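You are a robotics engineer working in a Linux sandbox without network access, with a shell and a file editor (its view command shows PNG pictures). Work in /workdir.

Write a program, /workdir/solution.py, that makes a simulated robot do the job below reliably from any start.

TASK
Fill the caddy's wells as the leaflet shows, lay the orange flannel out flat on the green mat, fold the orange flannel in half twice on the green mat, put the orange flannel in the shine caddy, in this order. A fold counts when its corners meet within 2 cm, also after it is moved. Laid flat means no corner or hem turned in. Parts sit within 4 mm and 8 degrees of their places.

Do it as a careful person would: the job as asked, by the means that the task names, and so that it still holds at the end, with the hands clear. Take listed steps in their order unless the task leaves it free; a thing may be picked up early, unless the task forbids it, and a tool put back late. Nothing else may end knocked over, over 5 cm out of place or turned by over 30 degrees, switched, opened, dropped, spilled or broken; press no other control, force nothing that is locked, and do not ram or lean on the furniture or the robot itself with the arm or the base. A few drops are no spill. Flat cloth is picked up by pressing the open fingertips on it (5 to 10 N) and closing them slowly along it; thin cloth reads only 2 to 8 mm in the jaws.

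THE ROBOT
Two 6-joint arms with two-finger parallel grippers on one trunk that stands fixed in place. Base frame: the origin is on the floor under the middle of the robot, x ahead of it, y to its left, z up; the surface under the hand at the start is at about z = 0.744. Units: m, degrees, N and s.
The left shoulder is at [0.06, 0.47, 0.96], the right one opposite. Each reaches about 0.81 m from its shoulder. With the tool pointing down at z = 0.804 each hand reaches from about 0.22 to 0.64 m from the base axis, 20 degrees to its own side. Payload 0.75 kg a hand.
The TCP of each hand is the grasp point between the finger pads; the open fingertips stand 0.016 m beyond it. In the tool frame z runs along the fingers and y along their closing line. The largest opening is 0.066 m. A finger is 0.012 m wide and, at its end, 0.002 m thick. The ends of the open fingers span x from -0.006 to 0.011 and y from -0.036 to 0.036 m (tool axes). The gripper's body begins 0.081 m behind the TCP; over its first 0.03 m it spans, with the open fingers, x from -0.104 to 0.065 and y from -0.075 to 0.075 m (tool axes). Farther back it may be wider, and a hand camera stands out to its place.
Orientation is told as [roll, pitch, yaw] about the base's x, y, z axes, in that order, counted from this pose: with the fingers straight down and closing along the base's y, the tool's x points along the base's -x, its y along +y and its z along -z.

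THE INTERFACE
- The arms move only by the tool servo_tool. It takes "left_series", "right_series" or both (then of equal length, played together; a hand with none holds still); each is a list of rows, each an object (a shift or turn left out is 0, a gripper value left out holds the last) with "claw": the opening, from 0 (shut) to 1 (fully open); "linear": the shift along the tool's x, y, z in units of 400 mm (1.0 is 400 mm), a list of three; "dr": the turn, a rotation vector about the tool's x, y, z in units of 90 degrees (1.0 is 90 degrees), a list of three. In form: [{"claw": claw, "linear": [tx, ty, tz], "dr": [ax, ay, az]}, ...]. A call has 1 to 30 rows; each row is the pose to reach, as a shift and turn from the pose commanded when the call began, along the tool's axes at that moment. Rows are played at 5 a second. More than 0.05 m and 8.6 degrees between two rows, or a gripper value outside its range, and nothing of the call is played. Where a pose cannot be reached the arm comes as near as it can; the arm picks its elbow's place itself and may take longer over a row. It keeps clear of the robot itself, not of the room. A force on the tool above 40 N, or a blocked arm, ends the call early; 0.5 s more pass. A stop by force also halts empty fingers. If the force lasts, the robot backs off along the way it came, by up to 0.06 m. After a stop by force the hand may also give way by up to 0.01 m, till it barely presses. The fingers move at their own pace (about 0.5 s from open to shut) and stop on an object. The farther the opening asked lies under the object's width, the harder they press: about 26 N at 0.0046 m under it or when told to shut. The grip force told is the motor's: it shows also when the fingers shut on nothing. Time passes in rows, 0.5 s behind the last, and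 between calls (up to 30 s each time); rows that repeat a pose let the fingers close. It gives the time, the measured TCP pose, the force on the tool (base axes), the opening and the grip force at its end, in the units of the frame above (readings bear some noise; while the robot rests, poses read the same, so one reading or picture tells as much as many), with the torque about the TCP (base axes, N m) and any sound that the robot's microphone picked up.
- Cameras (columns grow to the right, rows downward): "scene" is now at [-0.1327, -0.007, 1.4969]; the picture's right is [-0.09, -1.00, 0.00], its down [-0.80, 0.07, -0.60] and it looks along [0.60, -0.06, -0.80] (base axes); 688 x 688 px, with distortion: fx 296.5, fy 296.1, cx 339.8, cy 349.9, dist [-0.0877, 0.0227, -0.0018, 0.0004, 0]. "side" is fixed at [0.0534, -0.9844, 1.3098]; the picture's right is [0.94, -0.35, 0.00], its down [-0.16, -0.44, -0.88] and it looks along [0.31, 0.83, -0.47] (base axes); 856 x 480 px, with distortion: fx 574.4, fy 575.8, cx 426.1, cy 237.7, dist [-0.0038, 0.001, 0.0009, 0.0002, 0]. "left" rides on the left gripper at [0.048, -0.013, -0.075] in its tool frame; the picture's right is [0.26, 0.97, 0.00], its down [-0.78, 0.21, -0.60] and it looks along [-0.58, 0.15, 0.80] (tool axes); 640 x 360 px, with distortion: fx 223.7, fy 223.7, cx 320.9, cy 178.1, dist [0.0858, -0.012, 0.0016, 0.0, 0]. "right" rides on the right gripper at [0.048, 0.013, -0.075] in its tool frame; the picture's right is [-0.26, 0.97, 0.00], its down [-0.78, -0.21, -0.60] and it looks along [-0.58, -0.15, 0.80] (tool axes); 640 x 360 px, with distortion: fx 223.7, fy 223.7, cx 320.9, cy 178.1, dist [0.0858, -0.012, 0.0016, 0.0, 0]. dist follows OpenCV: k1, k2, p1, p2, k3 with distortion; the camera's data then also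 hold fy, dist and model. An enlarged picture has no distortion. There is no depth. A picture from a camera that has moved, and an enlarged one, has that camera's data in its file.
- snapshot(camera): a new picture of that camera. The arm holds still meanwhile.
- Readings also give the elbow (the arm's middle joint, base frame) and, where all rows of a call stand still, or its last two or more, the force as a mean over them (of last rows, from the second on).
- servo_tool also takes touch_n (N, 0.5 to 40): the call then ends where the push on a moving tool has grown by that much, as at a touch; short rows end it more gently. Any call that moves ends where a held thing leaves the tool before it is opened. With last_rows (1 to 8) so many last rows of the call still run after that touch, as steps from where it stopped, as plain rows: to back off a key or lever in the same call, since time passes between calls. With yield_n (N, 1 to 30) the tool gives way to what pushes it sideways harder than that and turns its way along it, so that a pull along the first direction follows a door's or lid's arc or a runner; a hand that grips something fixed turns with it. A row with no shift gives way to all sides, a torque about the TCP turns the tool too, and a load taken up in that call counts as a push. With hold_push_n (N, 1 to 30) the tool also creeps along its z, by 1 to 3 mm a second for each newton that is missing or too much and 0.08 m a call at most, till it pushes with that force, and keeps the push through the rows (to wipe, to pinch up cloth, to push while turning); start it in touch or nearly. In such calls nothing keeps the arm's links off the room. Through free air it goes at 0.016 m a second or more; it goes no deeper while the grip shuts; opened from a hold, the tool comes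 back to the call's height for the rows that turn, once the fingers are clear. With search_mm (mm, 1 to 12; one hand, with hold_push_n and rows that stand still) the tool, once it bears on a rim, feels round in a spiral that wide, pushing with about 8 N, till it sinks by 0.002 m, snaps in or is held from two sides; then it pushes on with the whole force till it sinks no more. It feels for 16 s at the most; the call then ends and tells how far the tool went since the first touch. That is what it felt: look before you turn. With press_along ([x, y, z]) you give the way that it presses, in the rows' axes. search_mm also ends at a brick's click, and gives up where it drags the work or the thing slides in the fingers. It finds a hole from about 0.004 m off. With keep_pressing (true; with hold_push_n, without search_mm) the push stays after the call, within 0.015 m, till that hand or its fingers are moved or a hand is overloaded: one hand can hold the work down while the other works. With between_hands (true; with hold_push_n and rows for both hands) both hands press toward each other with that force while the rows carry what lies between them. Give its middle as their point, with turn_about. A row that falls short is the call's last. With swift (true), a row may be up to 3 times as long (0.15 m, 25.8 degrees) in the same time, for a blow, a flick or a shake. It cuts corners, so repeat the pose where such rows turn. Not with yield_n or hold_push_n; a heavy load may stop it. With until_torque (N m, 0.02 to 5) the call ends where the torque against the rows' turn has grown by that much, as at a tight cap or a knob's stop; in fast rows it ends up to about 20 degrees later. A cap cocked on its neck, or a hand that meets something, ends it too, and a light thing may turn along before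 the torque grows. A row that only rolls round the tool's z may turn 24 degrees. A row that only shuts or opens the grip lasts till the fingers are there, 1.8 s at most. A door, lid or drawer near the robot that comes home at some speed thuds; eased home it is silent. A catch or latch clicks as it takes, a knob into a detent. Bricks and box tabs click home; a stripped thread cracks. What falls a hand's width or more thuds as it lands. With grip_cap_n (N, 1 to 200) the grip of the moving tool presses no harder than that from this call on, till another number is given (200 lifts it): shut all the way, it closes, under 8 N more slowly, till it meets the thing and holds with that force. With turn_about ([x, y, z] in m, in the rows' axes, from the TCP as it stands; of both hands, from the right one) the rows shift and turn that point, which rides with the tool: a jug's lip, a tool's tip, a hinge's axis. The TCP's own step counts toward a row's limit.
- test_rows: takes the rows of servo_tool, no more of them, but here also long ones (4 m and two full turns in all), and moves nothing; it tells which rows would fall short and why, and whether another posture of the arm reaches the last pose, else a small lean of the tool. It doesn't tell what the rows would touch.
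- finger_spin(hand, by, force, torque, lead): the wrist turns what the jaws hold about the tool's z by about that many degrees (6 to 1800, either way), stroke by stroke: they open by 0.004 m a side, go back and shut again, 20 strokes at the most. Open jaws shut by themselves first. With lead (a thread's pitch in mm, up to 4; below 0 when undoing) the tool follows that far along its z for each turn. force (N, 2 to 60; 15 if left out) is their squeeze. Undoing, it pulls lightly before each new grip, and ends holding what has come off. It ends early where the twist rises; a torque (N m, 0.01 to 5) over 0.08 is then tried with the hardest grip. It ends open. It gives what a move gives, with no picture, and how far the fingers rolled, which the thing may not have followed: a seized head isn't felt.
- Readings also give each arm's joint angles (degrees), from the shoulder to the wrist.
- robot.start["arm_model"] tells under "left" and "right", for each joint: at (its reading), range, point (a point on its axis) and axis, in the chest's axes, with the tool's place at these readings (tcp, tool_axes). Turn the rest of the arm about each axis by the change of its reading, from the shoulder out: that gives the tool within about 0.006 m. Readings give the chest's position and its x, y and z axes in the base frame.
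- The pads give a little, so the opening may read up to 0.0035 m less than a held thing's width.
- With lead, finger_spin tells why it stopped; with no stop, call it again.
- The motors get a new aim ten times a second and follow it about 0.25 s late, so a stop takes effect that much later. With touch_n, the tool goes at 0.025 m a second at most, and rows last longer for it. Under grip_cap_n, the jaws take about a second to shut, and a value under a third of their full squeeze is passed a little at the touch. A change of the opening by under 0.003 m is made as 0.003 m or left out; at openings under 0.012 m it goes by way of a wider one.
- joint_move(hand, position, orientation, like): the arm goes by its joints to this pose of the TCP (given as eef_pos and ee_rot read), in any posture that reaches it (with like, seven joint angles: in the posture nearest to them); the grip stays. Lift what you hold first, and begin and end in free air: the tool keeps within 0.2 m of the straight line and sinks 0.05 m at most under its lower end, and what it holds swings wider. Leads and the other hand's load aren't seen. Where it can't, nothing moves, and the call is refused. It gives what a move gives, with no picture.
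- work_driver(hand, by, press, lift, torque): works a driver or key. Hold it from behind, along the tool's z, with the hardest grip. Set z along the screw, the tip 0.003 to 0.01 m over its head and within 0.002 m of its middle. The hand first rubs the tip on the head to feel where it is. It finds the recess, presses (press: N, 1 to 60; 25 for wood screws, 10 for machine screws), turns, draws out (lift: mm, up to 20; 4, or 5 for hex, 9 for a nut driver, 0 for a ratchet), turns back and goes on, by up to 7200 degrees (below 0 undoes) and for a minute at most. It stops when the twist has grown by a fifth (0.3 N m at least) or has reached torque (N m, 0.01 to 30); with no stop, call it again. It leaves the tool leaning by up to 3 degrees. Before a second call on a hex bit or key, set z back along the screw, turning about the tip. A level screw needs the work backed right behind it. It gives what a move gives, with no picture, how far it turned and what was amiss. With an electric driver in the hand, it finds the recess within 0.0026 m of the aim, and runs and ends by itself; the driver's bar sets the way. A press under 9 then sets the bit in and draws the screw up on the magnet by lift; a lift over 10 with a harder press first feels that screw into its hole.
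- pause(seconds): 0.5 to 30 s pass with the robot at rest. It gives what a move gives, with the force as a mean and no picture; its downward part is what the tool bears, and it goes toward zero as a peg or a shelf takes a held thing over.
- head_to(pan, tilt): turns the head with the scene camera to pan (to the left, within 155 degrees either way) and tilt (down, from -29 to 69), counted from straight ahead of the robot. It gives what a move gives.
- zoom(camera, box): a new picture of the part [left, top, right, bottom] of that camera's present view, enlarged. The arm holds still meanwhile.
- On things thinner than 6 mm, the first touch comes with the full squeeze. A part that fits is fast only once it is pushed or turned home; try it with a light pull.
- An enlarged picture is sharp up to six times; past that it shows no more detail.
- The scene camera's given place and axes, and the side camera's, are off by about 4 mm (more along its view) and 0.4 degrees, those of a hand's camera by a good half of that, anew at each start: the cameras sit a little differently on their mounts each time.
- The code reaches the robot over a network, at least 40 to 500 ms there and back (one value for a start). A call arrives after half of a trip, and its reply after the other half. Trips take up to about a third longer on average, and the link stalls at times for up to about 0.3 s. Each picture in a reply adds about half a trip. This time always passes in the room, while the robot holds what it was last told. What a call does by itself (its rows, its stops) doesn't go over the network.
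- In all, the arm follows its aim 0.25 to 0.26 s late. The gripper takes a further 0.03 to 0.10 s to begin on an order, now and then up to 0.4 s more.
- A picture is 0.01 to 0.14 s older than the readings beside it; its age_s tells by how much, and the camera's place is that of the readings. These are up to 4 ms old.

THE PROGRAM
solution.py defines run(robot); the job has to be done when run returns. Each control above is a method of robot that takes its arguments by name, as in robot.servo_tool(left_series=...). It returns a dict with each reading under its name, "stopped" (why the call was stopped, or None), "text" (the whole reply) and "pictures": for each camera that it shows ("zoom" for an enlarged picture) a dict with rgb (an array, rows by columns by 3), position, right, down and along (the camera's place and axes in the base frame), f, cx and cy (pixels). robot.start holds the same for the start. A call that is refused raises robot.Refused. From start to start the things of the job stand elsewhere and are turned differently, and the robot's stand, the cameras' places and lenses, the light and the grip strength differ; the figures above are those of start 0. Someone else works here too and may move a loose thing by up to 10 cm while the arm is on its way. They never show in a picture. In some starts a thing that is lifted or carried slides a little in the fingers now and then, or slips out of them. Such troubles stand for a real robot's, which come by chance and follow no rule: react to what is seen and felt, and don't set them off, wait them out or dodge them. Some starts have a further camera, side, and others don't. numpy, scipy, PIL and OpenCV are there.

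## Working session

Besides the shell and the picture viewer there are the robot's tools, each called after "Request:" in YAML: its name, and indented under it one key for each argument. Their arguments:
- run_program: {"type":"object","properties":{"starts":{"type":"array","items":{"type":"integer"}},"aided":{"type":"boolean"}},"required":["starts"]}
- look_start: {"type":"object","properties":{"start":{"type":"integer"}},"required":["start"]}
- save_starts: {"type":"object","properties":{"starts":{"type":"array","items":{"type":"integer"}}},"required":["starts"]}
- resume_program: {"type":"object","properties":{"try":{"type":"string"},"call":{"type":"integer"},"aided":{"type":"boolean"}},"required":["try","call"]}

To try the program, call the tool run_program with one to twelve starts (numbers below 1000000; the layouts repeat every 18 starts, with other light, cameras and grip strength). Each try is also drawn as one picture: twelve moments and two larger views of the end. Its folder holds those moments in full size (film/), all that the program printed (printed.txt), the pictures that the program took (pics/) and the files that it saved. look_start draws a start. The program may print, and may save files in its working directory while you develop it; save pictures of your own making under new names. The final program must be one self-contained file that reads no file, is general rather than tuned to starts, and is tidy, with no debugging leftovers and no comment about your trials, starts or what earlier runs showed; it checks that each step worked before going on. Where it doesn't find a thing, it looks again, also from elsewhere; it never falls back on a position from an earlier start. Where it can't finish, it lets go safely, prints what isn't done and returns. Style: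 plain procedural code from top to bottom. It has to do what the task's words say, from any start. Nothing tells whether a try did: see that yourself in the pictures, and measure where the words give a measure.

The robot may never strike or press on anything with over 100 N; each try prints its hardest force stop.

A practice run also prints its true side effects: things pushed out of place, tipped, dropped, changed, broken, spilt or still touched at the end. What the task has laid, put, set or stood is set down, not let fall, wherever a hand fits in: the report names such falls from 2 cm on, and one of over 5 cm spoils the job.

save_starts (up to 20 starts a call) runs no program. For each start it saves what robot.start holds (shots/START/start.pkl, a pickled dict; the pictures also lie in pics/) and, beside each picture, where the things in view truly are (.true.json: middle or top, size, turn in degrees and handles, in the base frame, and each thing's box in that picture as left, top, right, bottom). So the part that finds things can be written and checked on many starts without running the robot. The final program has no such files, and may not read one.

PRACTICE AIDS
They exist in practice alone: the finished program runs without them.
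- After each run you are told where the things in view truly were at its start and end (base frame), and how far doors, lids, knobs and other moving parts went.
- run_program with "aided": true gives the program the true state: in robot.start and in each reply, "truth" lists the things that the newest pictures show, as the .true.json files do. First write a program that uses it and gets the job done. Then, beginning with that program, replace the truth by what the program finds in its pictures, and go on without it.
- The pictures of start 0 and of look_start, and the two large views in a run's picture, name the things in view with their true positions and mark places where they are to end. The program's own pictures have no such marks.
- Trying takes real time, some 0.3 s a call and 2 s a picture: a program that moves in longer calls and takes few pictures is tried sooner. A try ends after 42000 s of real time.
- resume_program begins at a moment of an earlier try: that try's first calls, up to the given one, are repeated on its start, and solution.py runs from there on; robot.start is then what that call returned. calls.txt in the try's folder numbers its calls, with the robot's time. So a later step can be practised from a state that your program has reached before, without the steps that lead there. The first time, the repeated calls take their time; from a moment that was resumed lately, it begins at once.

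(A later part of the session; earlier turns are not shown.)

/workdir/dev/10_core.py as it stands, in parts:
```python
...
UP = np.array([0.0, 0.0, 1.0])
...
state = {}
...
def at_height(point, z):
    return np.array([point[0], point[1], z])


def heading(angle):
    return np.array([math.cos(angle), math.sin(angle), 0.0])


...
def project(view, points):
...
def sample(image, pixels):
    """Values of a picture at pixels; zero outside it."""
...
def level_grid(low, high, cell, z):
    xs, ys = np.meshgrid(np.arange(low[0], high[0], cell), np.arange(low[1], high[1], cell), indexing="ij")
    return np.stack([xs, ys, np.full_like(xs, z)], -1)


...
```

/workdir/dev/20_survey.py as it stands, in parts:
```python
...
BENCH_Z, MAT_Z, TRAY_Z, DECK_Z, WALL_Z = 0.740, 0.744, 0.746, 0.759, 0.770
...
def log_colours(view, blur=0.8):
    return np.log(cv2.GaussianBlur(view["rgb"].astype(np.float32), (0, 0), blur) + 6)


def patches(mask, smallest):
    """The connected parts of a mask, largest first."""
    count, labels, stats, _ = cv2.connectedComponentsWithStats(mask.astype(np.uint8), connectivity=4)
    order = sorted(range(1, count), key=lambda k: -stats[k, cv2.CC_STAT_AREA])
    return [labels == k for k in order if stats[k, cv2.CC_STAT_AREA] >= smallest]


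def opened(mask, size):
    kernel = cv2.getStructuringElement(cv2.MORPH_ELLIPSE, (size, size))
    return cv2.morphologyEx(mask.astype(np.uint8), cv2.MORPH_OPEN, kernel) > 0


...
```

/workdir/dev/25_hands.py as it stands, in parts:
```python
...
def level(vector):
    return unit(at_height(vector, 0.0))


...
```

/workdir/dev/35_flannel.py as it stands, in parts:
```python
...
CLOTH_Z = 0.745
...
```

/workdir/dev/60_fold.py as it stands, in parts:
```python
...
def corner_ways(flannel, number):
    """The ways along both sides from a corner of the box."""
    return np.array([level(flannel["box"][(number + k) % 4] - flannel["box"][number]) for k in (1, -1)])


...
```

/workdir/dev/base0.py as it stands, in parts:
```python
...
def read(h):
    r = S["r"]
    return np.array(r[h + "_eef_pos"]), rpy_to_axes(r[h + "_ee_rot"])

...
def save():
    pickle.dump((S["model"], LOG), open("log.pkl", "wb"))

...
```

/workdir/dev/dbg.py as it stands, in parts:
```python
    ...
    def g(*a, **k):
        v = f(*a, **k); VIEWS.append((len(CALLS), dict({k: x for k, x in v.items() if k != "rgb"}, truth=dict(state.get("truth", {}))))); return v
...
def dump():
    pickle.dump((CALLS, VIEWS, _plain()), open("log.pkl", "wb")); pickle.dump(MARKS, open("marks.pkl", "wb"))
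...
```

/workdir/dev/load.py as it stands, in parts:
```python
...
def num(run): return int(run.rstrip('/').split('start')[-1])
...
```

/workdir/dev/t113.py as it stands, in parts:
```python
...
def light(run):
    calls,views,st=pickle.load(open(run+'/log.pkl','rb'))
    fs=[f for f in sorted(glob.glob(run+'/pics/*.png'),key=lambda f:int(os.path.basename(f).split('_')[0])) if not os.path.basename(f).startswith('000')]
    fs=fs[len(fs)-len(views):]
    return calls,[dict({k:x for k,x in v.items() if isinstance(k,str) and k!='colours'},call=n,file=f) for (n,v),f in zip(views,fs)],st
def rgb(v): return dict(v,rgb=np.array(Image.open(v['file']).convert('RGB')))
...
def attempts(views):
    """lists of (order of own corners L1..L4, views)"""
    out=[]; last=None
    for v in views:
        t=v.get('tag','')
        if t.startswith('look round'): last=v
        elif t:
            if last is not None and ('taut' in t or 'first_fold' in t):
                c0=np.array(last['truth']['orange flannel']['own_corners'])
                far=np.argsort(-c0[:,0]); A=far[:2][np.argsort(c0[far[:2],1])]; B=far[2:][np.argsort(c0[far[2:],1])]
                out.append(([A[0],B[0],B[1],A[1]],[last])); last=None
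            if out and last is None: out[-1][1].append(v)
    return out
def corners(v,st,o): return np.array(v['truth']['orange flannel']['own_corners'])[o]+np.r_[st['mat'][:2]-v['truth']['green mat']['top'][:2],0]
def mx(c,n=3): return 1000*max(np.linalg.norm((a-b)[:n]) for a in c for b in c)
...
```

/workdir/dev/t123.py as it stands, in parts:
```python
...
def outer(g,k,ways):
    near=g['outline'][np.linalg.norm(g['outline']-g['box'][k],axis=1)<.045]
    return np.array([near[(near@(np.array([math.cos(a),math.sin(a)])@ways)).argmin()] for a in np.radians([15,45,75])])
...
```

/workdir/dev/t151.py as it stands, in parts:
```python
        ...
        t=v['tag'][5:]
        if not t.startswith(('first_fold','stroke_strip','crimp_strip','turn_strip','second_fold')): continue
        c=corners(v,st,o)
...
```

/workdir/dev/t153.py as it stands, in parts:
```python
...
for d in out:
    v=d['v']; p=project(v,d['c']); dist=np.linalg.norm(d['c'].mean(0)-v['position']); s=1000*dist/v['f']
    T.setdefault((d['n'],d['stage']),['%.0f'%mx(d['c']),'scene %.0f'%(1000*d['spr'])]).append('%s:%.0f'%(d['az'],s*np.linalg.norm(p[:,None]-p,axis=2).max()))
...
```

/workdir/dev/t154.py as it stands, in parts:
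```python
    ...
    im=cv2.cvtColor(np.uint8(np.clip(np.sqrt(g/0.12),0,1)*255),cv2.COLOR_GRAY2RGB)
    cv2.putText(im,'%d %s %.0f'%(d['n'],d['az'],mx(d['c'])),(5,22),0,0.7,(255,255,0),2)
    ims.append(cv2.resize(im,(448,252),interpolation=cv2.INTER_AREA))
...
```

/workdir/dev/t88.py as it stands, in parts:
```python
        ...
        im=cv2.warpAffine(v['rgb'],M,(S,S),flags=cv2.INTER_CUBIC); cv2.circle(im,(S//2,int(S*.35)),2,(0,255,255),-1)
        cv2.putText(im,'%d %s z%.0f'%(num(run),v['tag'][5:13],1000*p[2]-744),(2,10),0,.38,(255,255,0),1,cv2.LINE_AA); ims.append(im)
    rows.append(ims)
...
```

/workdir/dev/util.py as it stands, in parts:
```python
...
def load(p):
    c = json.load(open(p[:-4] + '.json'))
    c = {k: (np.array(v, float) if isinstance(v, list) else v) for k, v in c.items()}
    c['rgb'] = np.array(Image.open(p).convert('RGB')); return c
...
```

View /workdir/pics/m.png

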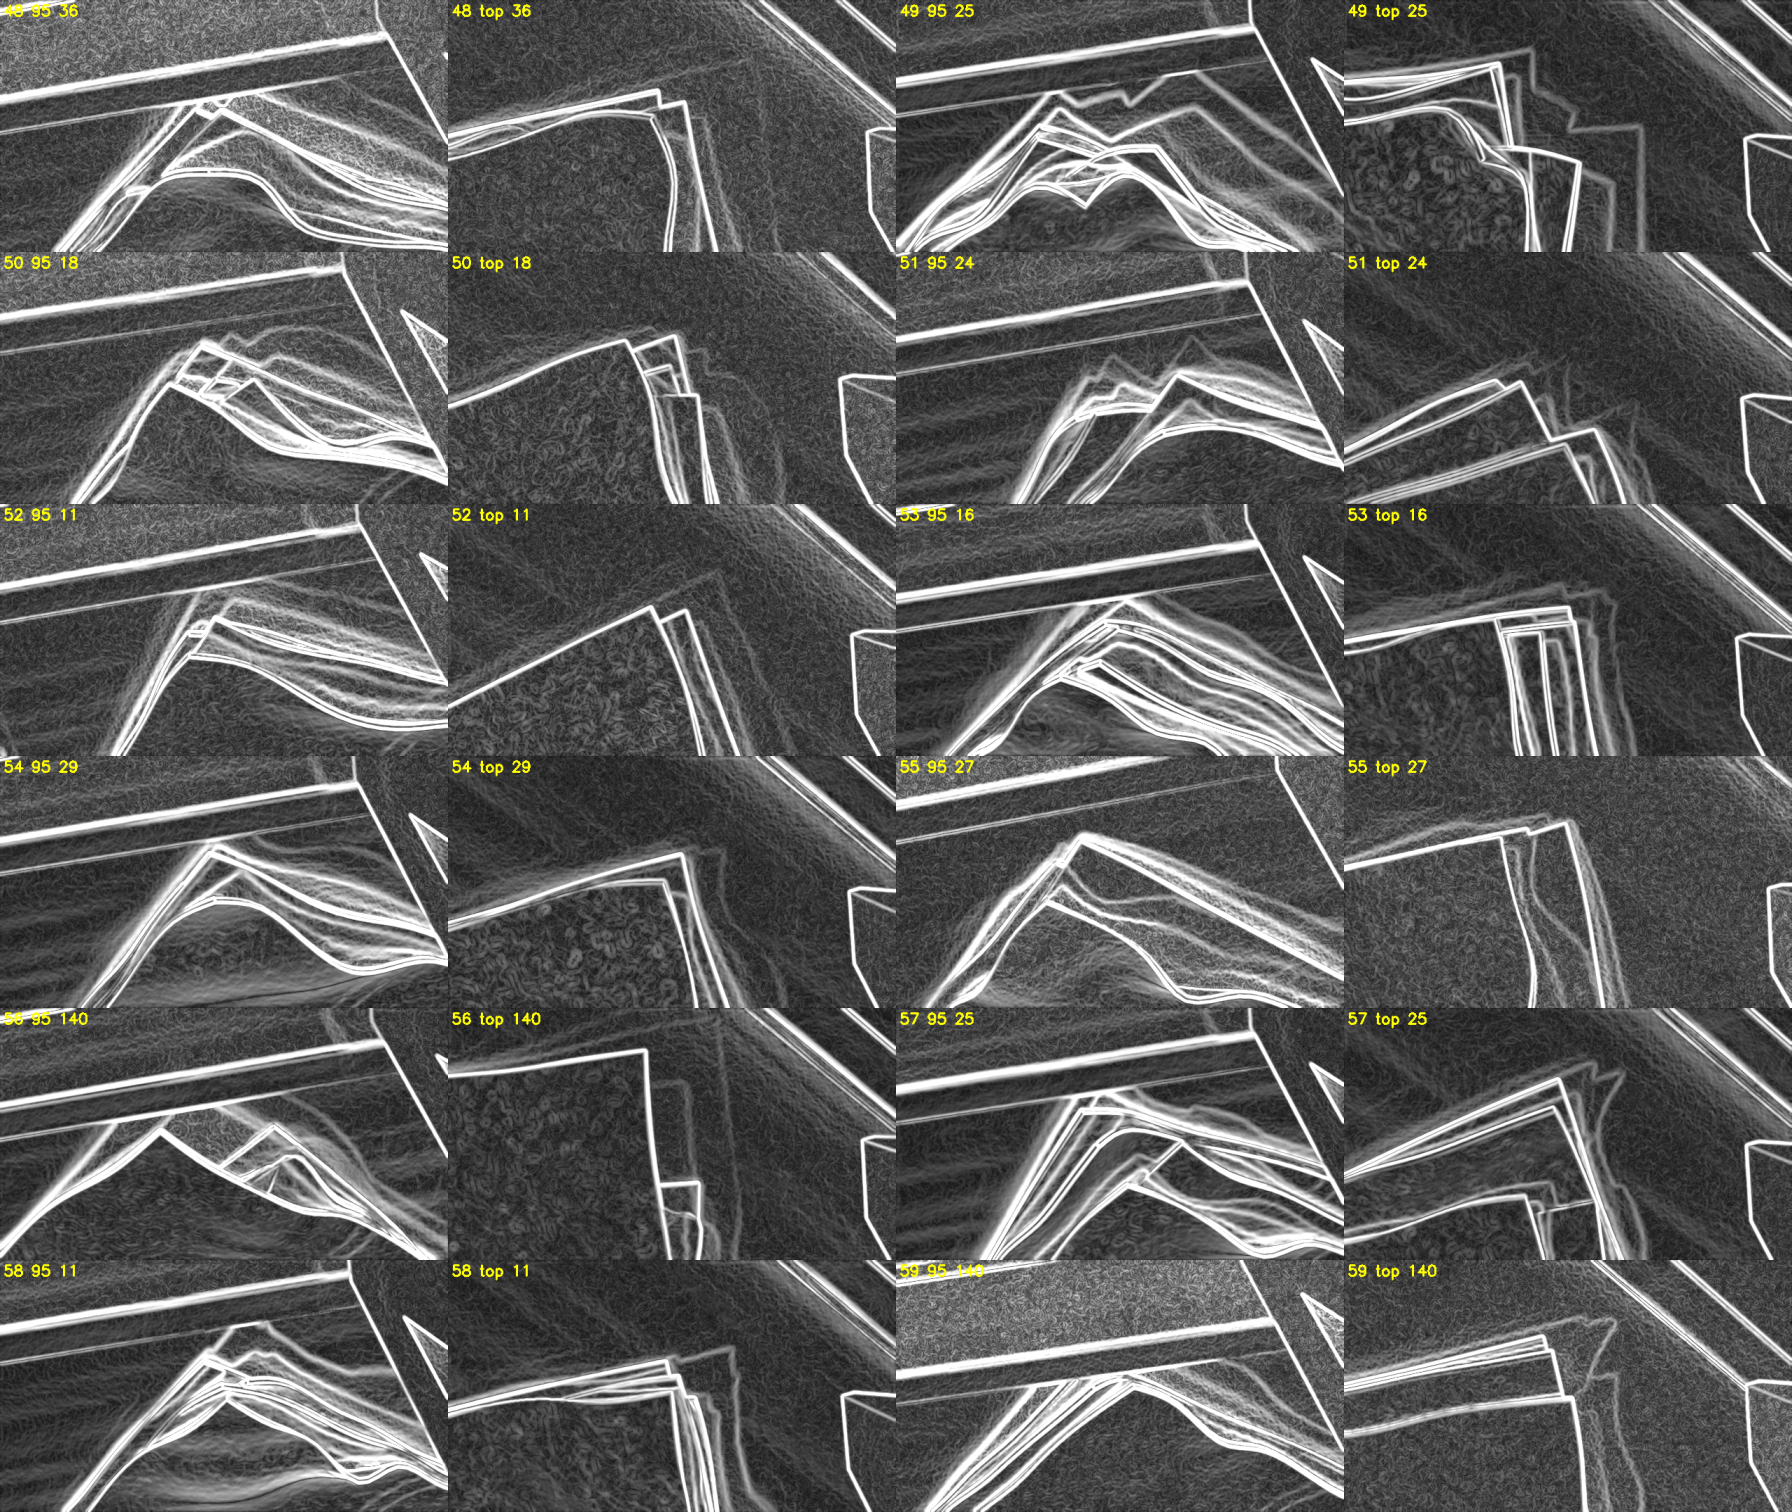

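```bash
cd /workdir && cat > dev/t155.py <<'EOF'
import sys
exec(open('dev/t113.py').read())
P=pickle.load(open('dev/corners_s.pkl','rb'))
print(type(P[0]), len(P))
rows=[]
for p in P:
    name,tag,f,c,k,st=(p[x] for x in 'name tag f c k st'.split()) if isinstance(p,dict) else p
    out=-level(corner_ways(f,k).sum(0)); R=np.array([out,np.cross(UP,out),UP]).T
    rows.append((name,tag,1000*(c-c[0])@R))
for d in pickle.load(open('dev/cv.pkl','rb')):
    if d['az']=='top' and d['stage'] in('crimped','stowed'):
        out=-level(d['ways'].sum(0)); R=np.array([out,np.cross(UP,out),UP]).T
        rows.append((d['n'],d['stage'],1000*(d['c']-d['c'][0])@R))
pickle.dump(rows,open('dev/cs.pkl','wb'))
def sp(c,az=None,el=None):
    d=(c[:,None]-c).reshape(-1,3)
    if az is not None:
        w=heading(math.radians(az))*math.cos(math.radians(el))+UP*math.sin(math.radians(el)); d=d-np.outer(d@w,w)
    return np.linalg.norm(d,axis=1).max()
import collections; print(collections.Counter(r[1] for r in rows))
sel=[r[2] for r in rows if 17<sp(r[2])<30]
for views in ([(0,47)],[(0,47),(0,78)],[(0,40),(0,80)],[(0,30),(0,80)],[(0,20),(0,60)],[(0,20),(0,80)],[(45,40),(-45,40),(0,80)],[(30,40),(0,80)],[(-30,40),(0,80)],[(60,30),(0,60)],[(-60,30),(0,60)],[(60,30),(-60,30),(0,60)]):
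    q=np.array([max(sp(c,*v) for v in views)/sp(c) for c in sel])
    print(views,len(q),np.round(np.percentile(q,[2,10,25,50]),2))
print('tray', np.sort([round(sp(r[2])) for r in rows if 'stow' in r[1]]))
EOF
python3 dev/t155.py
```

```text
<class 'dict'> 174Traceback (most recent call last):
  File "/workdir/dev/t155.py", line 9, in <module>
    rows.append((name,tag,1000*(c-c[0])@R))
                                  ~^^^
TypeError: 'NoneType' object is not subscriptable
```

```bash
cd /workdir && sed -i 's/^    out=-level(corner_ways(f,k)/    if c is None: continue\n    out=-level(corner_ways(f,k)/' dev/t155.py && python3 dev/t155.py
```

```text
<class 'dict'> 174
Counter({'crimp_packet': 66, 'turn_packet': 50, 'stow': 47, 'stowed': 12, 'crimped': 11})
[(0, 47)] 96 [0.62 0.77 0.87 0.93]
[(0, 47), (0, 78)] 96 [0.77 0.84 0.9  0.96]
[(0, 40), (0, 80)] 96 [0.8  0.86 0.93 0.98]
[(0, 30), (0, 80)] 96 [0.85 0.89 0.95 0.99]
[(0, 20), (0, 60)] 96 [0.74 0.89 0.95 0.98]
[(0, 20), (0, 80)] 96 [0.86 0.92 0.96 0.99]
[(45, 40), (-45, 40), (0, 80)] 96 [0.87 0.93 0.97 0.99]
[(30, 40), (0, 80)] 96 [0.71 0.79 0.88 0.96]
[(-30, 40), (0, 80)] 96 [0.82 0.9  0.95 0.99]
[(60, 30), (0, 60)] 96 [0.73 0.84 0.89 0.96]
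[(-60, 30), (0, 60)] 96 [0.72 0.83 0.94 0.97]
[(60, 30), (-60, 30), (0, 60)] 96 [0.91 0.94 0.96 0.98]
tray [  6  10  10  10  10  10  11  11  11  12  13  13  13  14  14  15  15  15  15  15  16  16  16  16  17  17  17  17  17  18  18  18  19  19  19  20  20  20  21  22  22  23  23  24  24  24  25  25  25  25  26  27  27  29
  30  30  36 140 140]
```

```bash
cd /workdir && cat > dev/t156.py <<'EOF'
# warmth maps of hand views. t156.py stage az
import sys
exec(open('dev/t113.py').read())
D=pickle.load(open('dev/cv.pkl','rb'))
ims=[]
for d in D:
    if d['stage']!=sys.argv[1] or d['az'] not in sys.argv[2].split(','): continue
    v=rgb(d['v']); L=log_colours(v,1.5); w=L[...,0]-L[...,2]
    im=cv2.applyColorMap(np.uint8(np.clip(w/1.6,0,1)*255),cv2.COLORMAP_JET)[...,::-1].copy()
    cv2.putText(im,'%d %s %.0f'%(d['n'],d['az'],mx(d['c'])),(5,22),0,0.7,(255,255,255),2)
    ims.append(cv2.resize(im,(320,180),interpolation=cv2.INTER_AREA))
while len(ims)%6: ims.append(0*ims[0])
Image.fromarray(np.vstack([np.hstack(ims[i:i+6]) for i in range(0,len(ims),6)])).save('pics/m.png')
EOF
python3 dev/t156.py stowed 95,140,top
```

```text
(no output)
```

View /workdir/pics/m.png

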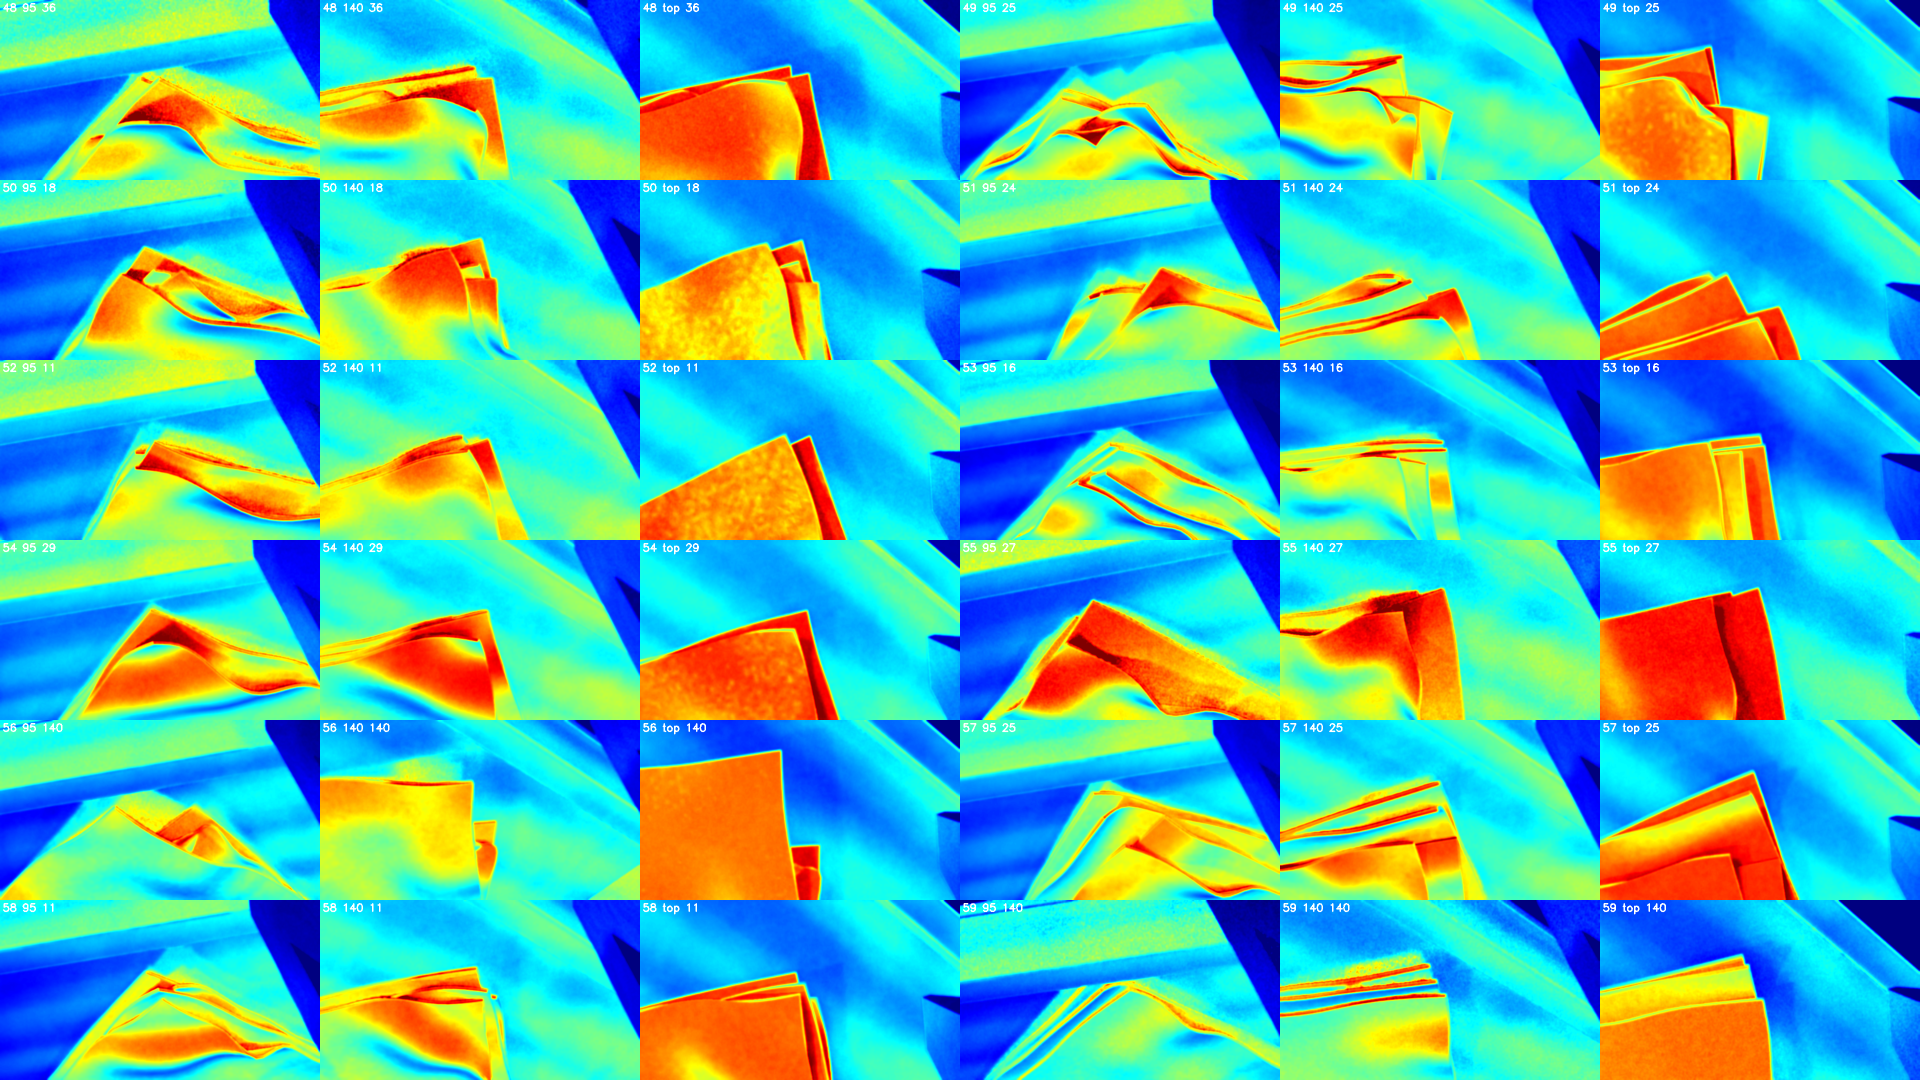

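```bash
cd /workdir && cat > dev/t157.py <<'EOF'
# tip detector on hand views. t157.py stage az
import sys
exec(open('dev/t113.py').read())
D=pickle.load(open('dev/cv.pkl','rb'))
def tips_in(view, corner, ways, dbg=None):
    colours = log_colours(view, 1.3)
    sharp = np.linalg.norm(np.gradient(colours - log_colours(view, 3.0), axis=(0, 1)), axis=(0, -1))
    origin = project(view, corner)
    pixels = np.moveaxis(np.indices(sharp.shape)[::-1], 0, -1)
    depths = (pixels - origin) @ np.linalg.inv((project(view, corner + 0.01 * ways) - origin) / 0.01)
    inner = np.clip(depths.min(-1) + 0.005, 0, 0.035) ** 4 * (depths.max(-1) < 0.07)
    edges = sharp > float(os.environ.get('T',0.014))
    top = max(patches(opened(~edges, 7), 50), key=lambda patch: inner[patch].sum())
    warm = colours[..., 0] - colours[..., 2]
    ground = np.median(warm[(depths.min(-1) < -0.01) & (depths.min(-1) > -0.025)])
    rim = np.percentile(warm[depths.min(-1) > -0.01], 90)
    mask = top | (warm > 0.5 * (ground + rim))
    mask = cv2.morphologyEx(np.uint8(mask), cv2.MORPH_CLOSE, np.ones((5, 5))) > 0
    whole = max(patches(mask, 50), key=lambda patch: patch[top].sum())
    tips = np.array([pixels[part][np.argmin(depths[part] @ heading(math.radians(angle))[:2])]
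                     for part, angles in ((top, [45]), (whole, [15, 30, 45, 60, 75])) for angle in angles])
    if dbg is not None: dbg.update(top=top, whole=whole)
    return tips
def spread(view, corner, tips):
    rays = np.c_[(tips - (view['cx'], view['cy'])) / view['f'], np.ones(len(tips))]
    rays /= np.linalg.norm(rays, axis=1)[:, None]
    return np.linalg.norm(rays[:, None] - rays, axis=2).max() * np.linalg.norm(corner - view['position'])
if sys.argv[0].endswith('t157.py'):
  ims=[]
  for d in D:
    if d['stage']!=sys.argv[1] or d['az'] not in sys.argv[2].split(','): continue
    v=rgb(d['v']); g={}; corner=at_height(d['corner'],MAT_Z+.009); t=tips_in(v,corner,d['ways'],g); im=v['rgb'].copy()
    for m,col in ((g['top'],(0,255,255)),(g['whole'],(255,0,255))):
        cv2.drawContours(im,cv2.findContours(np.uint8(m),cv2.RETR_EXTERNAL,cv2.CHAIN_APPROX_NONE)[0],-1,col,1)
    for q in t: cv2.circle(im,(int(q[0]),int(q[1])),6,(255,255,255),2)
    cv2.putText(im,'%d %s true %.0f proj %.0f est %.0f'%(d['n'],d['az'],mx(d['c']),1000*spread(v,corner,project(v,d['c'])),1000*spread(v,corner,t)),(5,28),0,0.9,(255,255,255),2)
    ims.append(cv2.resize(im,(384,216),interpolation=cv2.INTER_AREA))
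  while len(ims)%6: ims.append(0*ims[0])
  Image.fromarray(np.vstack([np.hstack(ims[i:i+6]) for i in range(0,len(ims),6)])).save('pics/m.png')
EOF
python3 dev/t157.py stowed 140,top
```

```text
(no output)
```

View /workdir/pics/m.png

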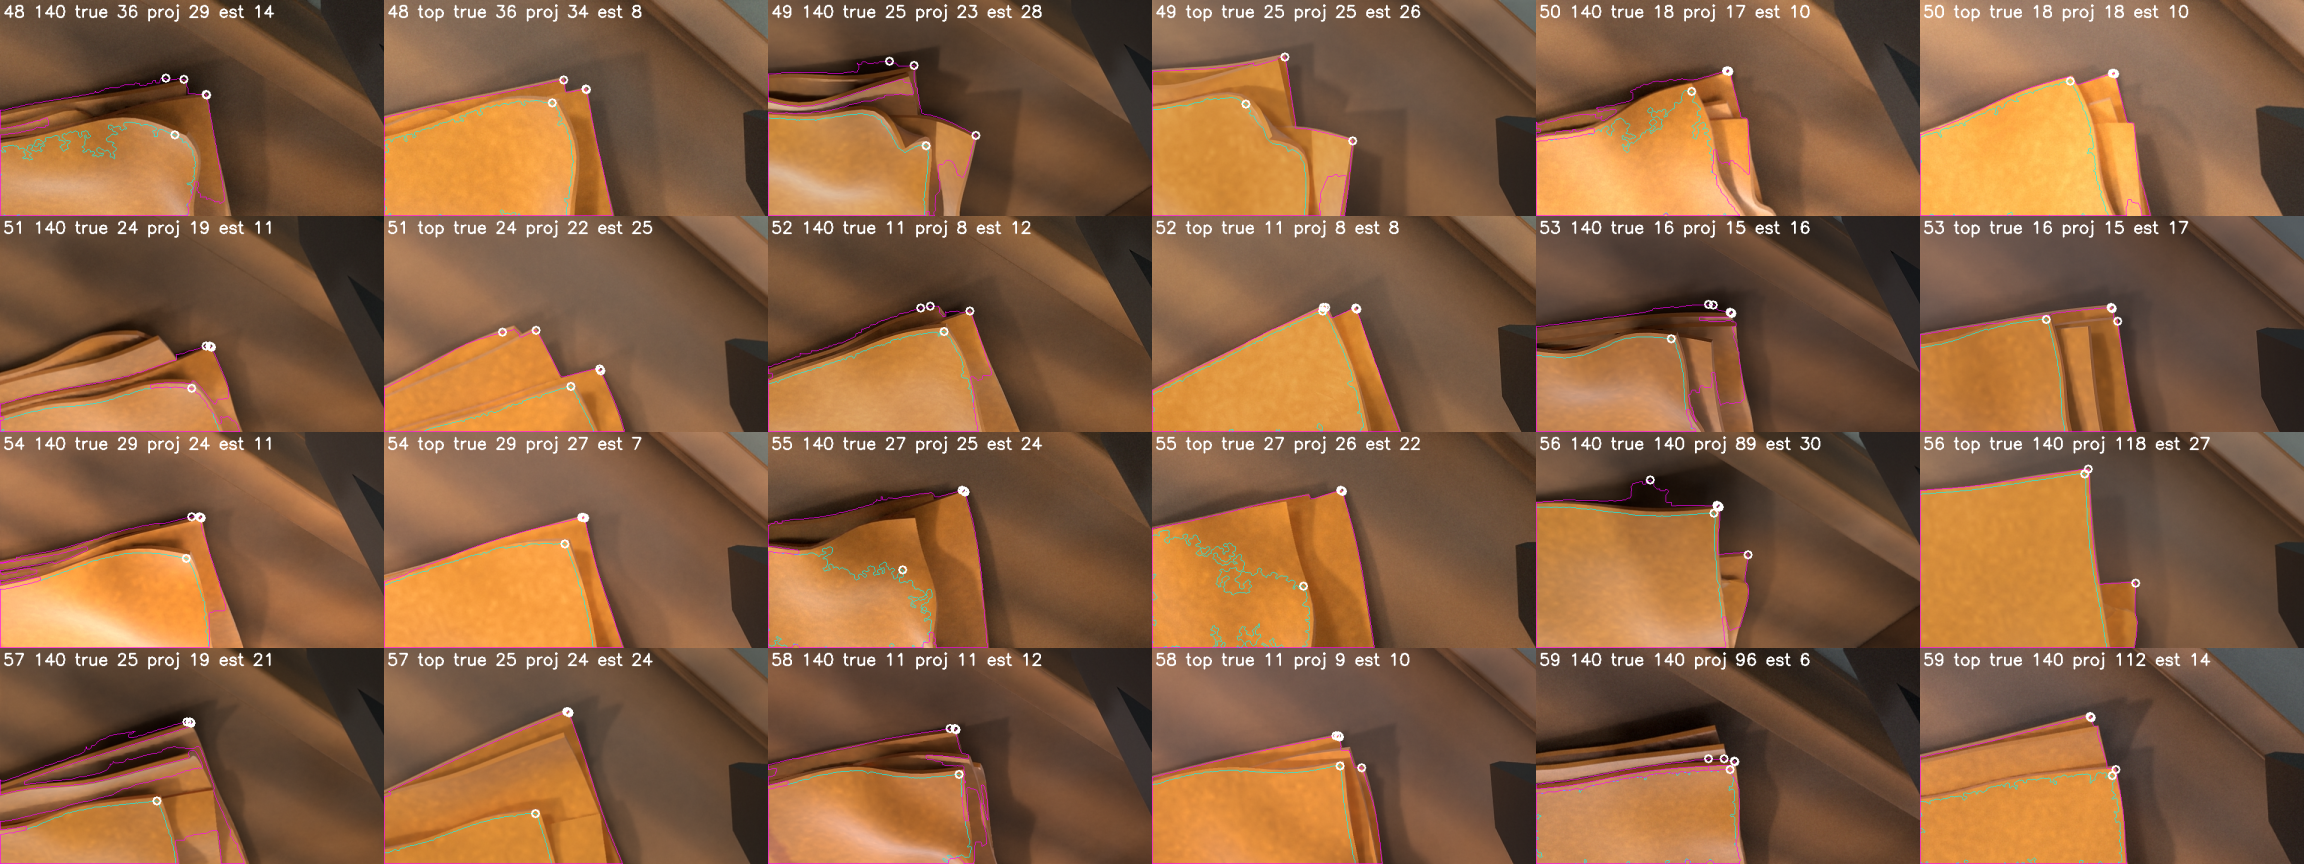

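```bash
cd /workdir && cat > dev/t158.py <<'EOF'
# far right corner crops through fold 1. t158.py runs...
import sys
exec(open('dev/t113.py').read())
rows=[]
for run in sys.argv[1:]:
    calls,views,st=light(run); state.update(st); state['leeway']=0
    for n,(o,vs) in enumerate(attempts(views)[:1]):
      row=[]
      for v in vs:
        t=v['tag'][5:]
        if not t.startswith(('round','first_fold','stroke_strip','crimp_strip','turn_strip')) or len(row)==5: continue
        c=corners(v,st,o); v=rgb(v); m=c[1] if t.startswith('round') else c[:2].mean(0)
        g=level_grid(m-.04,m+.04,.0003,CLOTH_Z)[265::-1,265::-1]; im=sample(v['rgb'],project(v,g)).copy()
        cv2.putText(im,'%d %s z%.0f'%(num(run),t[:6],1000*c[1,2]-744),(3,16),0,.55,(255,255,255),1)
        cv2.putText(im,str(np.round(1000*(c[1]-c[0])).astype(int)),(3,260),0,.55,(255,255,255),1)
        row.append(im)
      rows.append(np.vstack(row+[0*im]*(5-len(row))))
Image.fromarray(np.hstack(rows)).save('pics/m.png')
EOF
python3 dev/t158.py runs/124_start{48,54,55,56,50,51,58}; cat dev/47_iron.py
```

```text
# ---------------------------------------------------------------- smoothing hems

STROKE = {"roll": -2.5, "depth": FULL_OPENING / 2}  # the inner finger bears, and the outer one ends on the spot


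def stroke(poses, inward):
    """One finger of each hand holds the cloth while the other strokes it outward, till the jaws are open at a pose."""
    firsts = {hand: shifted(pose, FULL_OPENING / 2 * inward) for hand, pose in poses.items()}
    come_over(firsts)
    go(firsts, 0.03 * UP, step=0.02, jaws=0.0)
    press(firsts, 6.0)
    slide_jaws({hand: -FULL_OPENING / 2 * inward for hand in poses}, FULL_OPENING)
    peek(poses, "swept")
    rise(poses, 0.035 * UP)


def grips_at(point, inward, **options):
    """Each hand that reaches a spot of a hem, with its pose and the way along its jaws, the best first."""
    for slant, hand in itertools.product(np.radians([0, 20, -20, 40, -40]), nearer_first(point)):
        way = heading(bearing(inward) + slant)
        pose = hem_grip(hand, (point, way), point + outward(hand, point), 0, **options)
        if pose is not None and is_free(hand, *shifted(pose, options["depth"] * way), 0.0):
            yield hand, pose, way


def stroke_spot(point, inward):
    """One hand strokes the cloth out toward a point. False if no hand reaches it."""
    for hand, pose, way in grips_at(point, inward, **STROKE):
        log("STROKE", hand, point, "%.0f" % math.degrees(bearing(way)))
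        park([other(hand)])
        stroke({hand: pose}, way)
        return True
    return False


def crimp(point, inward):
    """One hand comes down on a raised hem, pinches a low ridge there and opens it, so that the hem stays down."""
    for hand, pose, way in itertools.islice(grips_at(point, inward, depth=0.023), 1):
        log("CRIMP", hand, point, "%.0f %.0f" % (math.degrees(bearing(inward)), math.degrees(bearing(way))), np.degrees(attitude(pose[1])[1]).round())
        park([other(hand)])
        come_over({hand: shifted(pose, 0.02 * way)})
        go({hand: pose}, 0.02 * way + 0.028 * UP, step=0.02, jaws=0.038)
        settle([hand], 0.0015, 1)
        press({hand: pose}, 8.0)
        set_jaws({hand: 0.022}, 6)
        peek([hand], "ridge")
        set_jaws({hand: 0.044}, 8)
        rise([hand], 0.06 * UP)


def far_spots(left, right):
    """The spots for both hands at the very ends of a far hem."""
    along = level(right - left)
    return {hand: (end + SIDE[hand] * 0.013 * along, np.cross(along, UP)) for hand, end in zip(HANDS, (left, right))}


def stroke_hem(left, right, pitch):
    """Strokes out both ends of the far hem, with both hands at once where they have room."""
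    spots = far_spots(left, right)
    poses = hem_grips(spots, pitch, **STROKE)
    log("IRON", left, right, bool(poses))
    if poses:
        stroke(poses, spots["left"][1])
    else:
        for spot in spots.values():
            stroke_spot(*spot)
```

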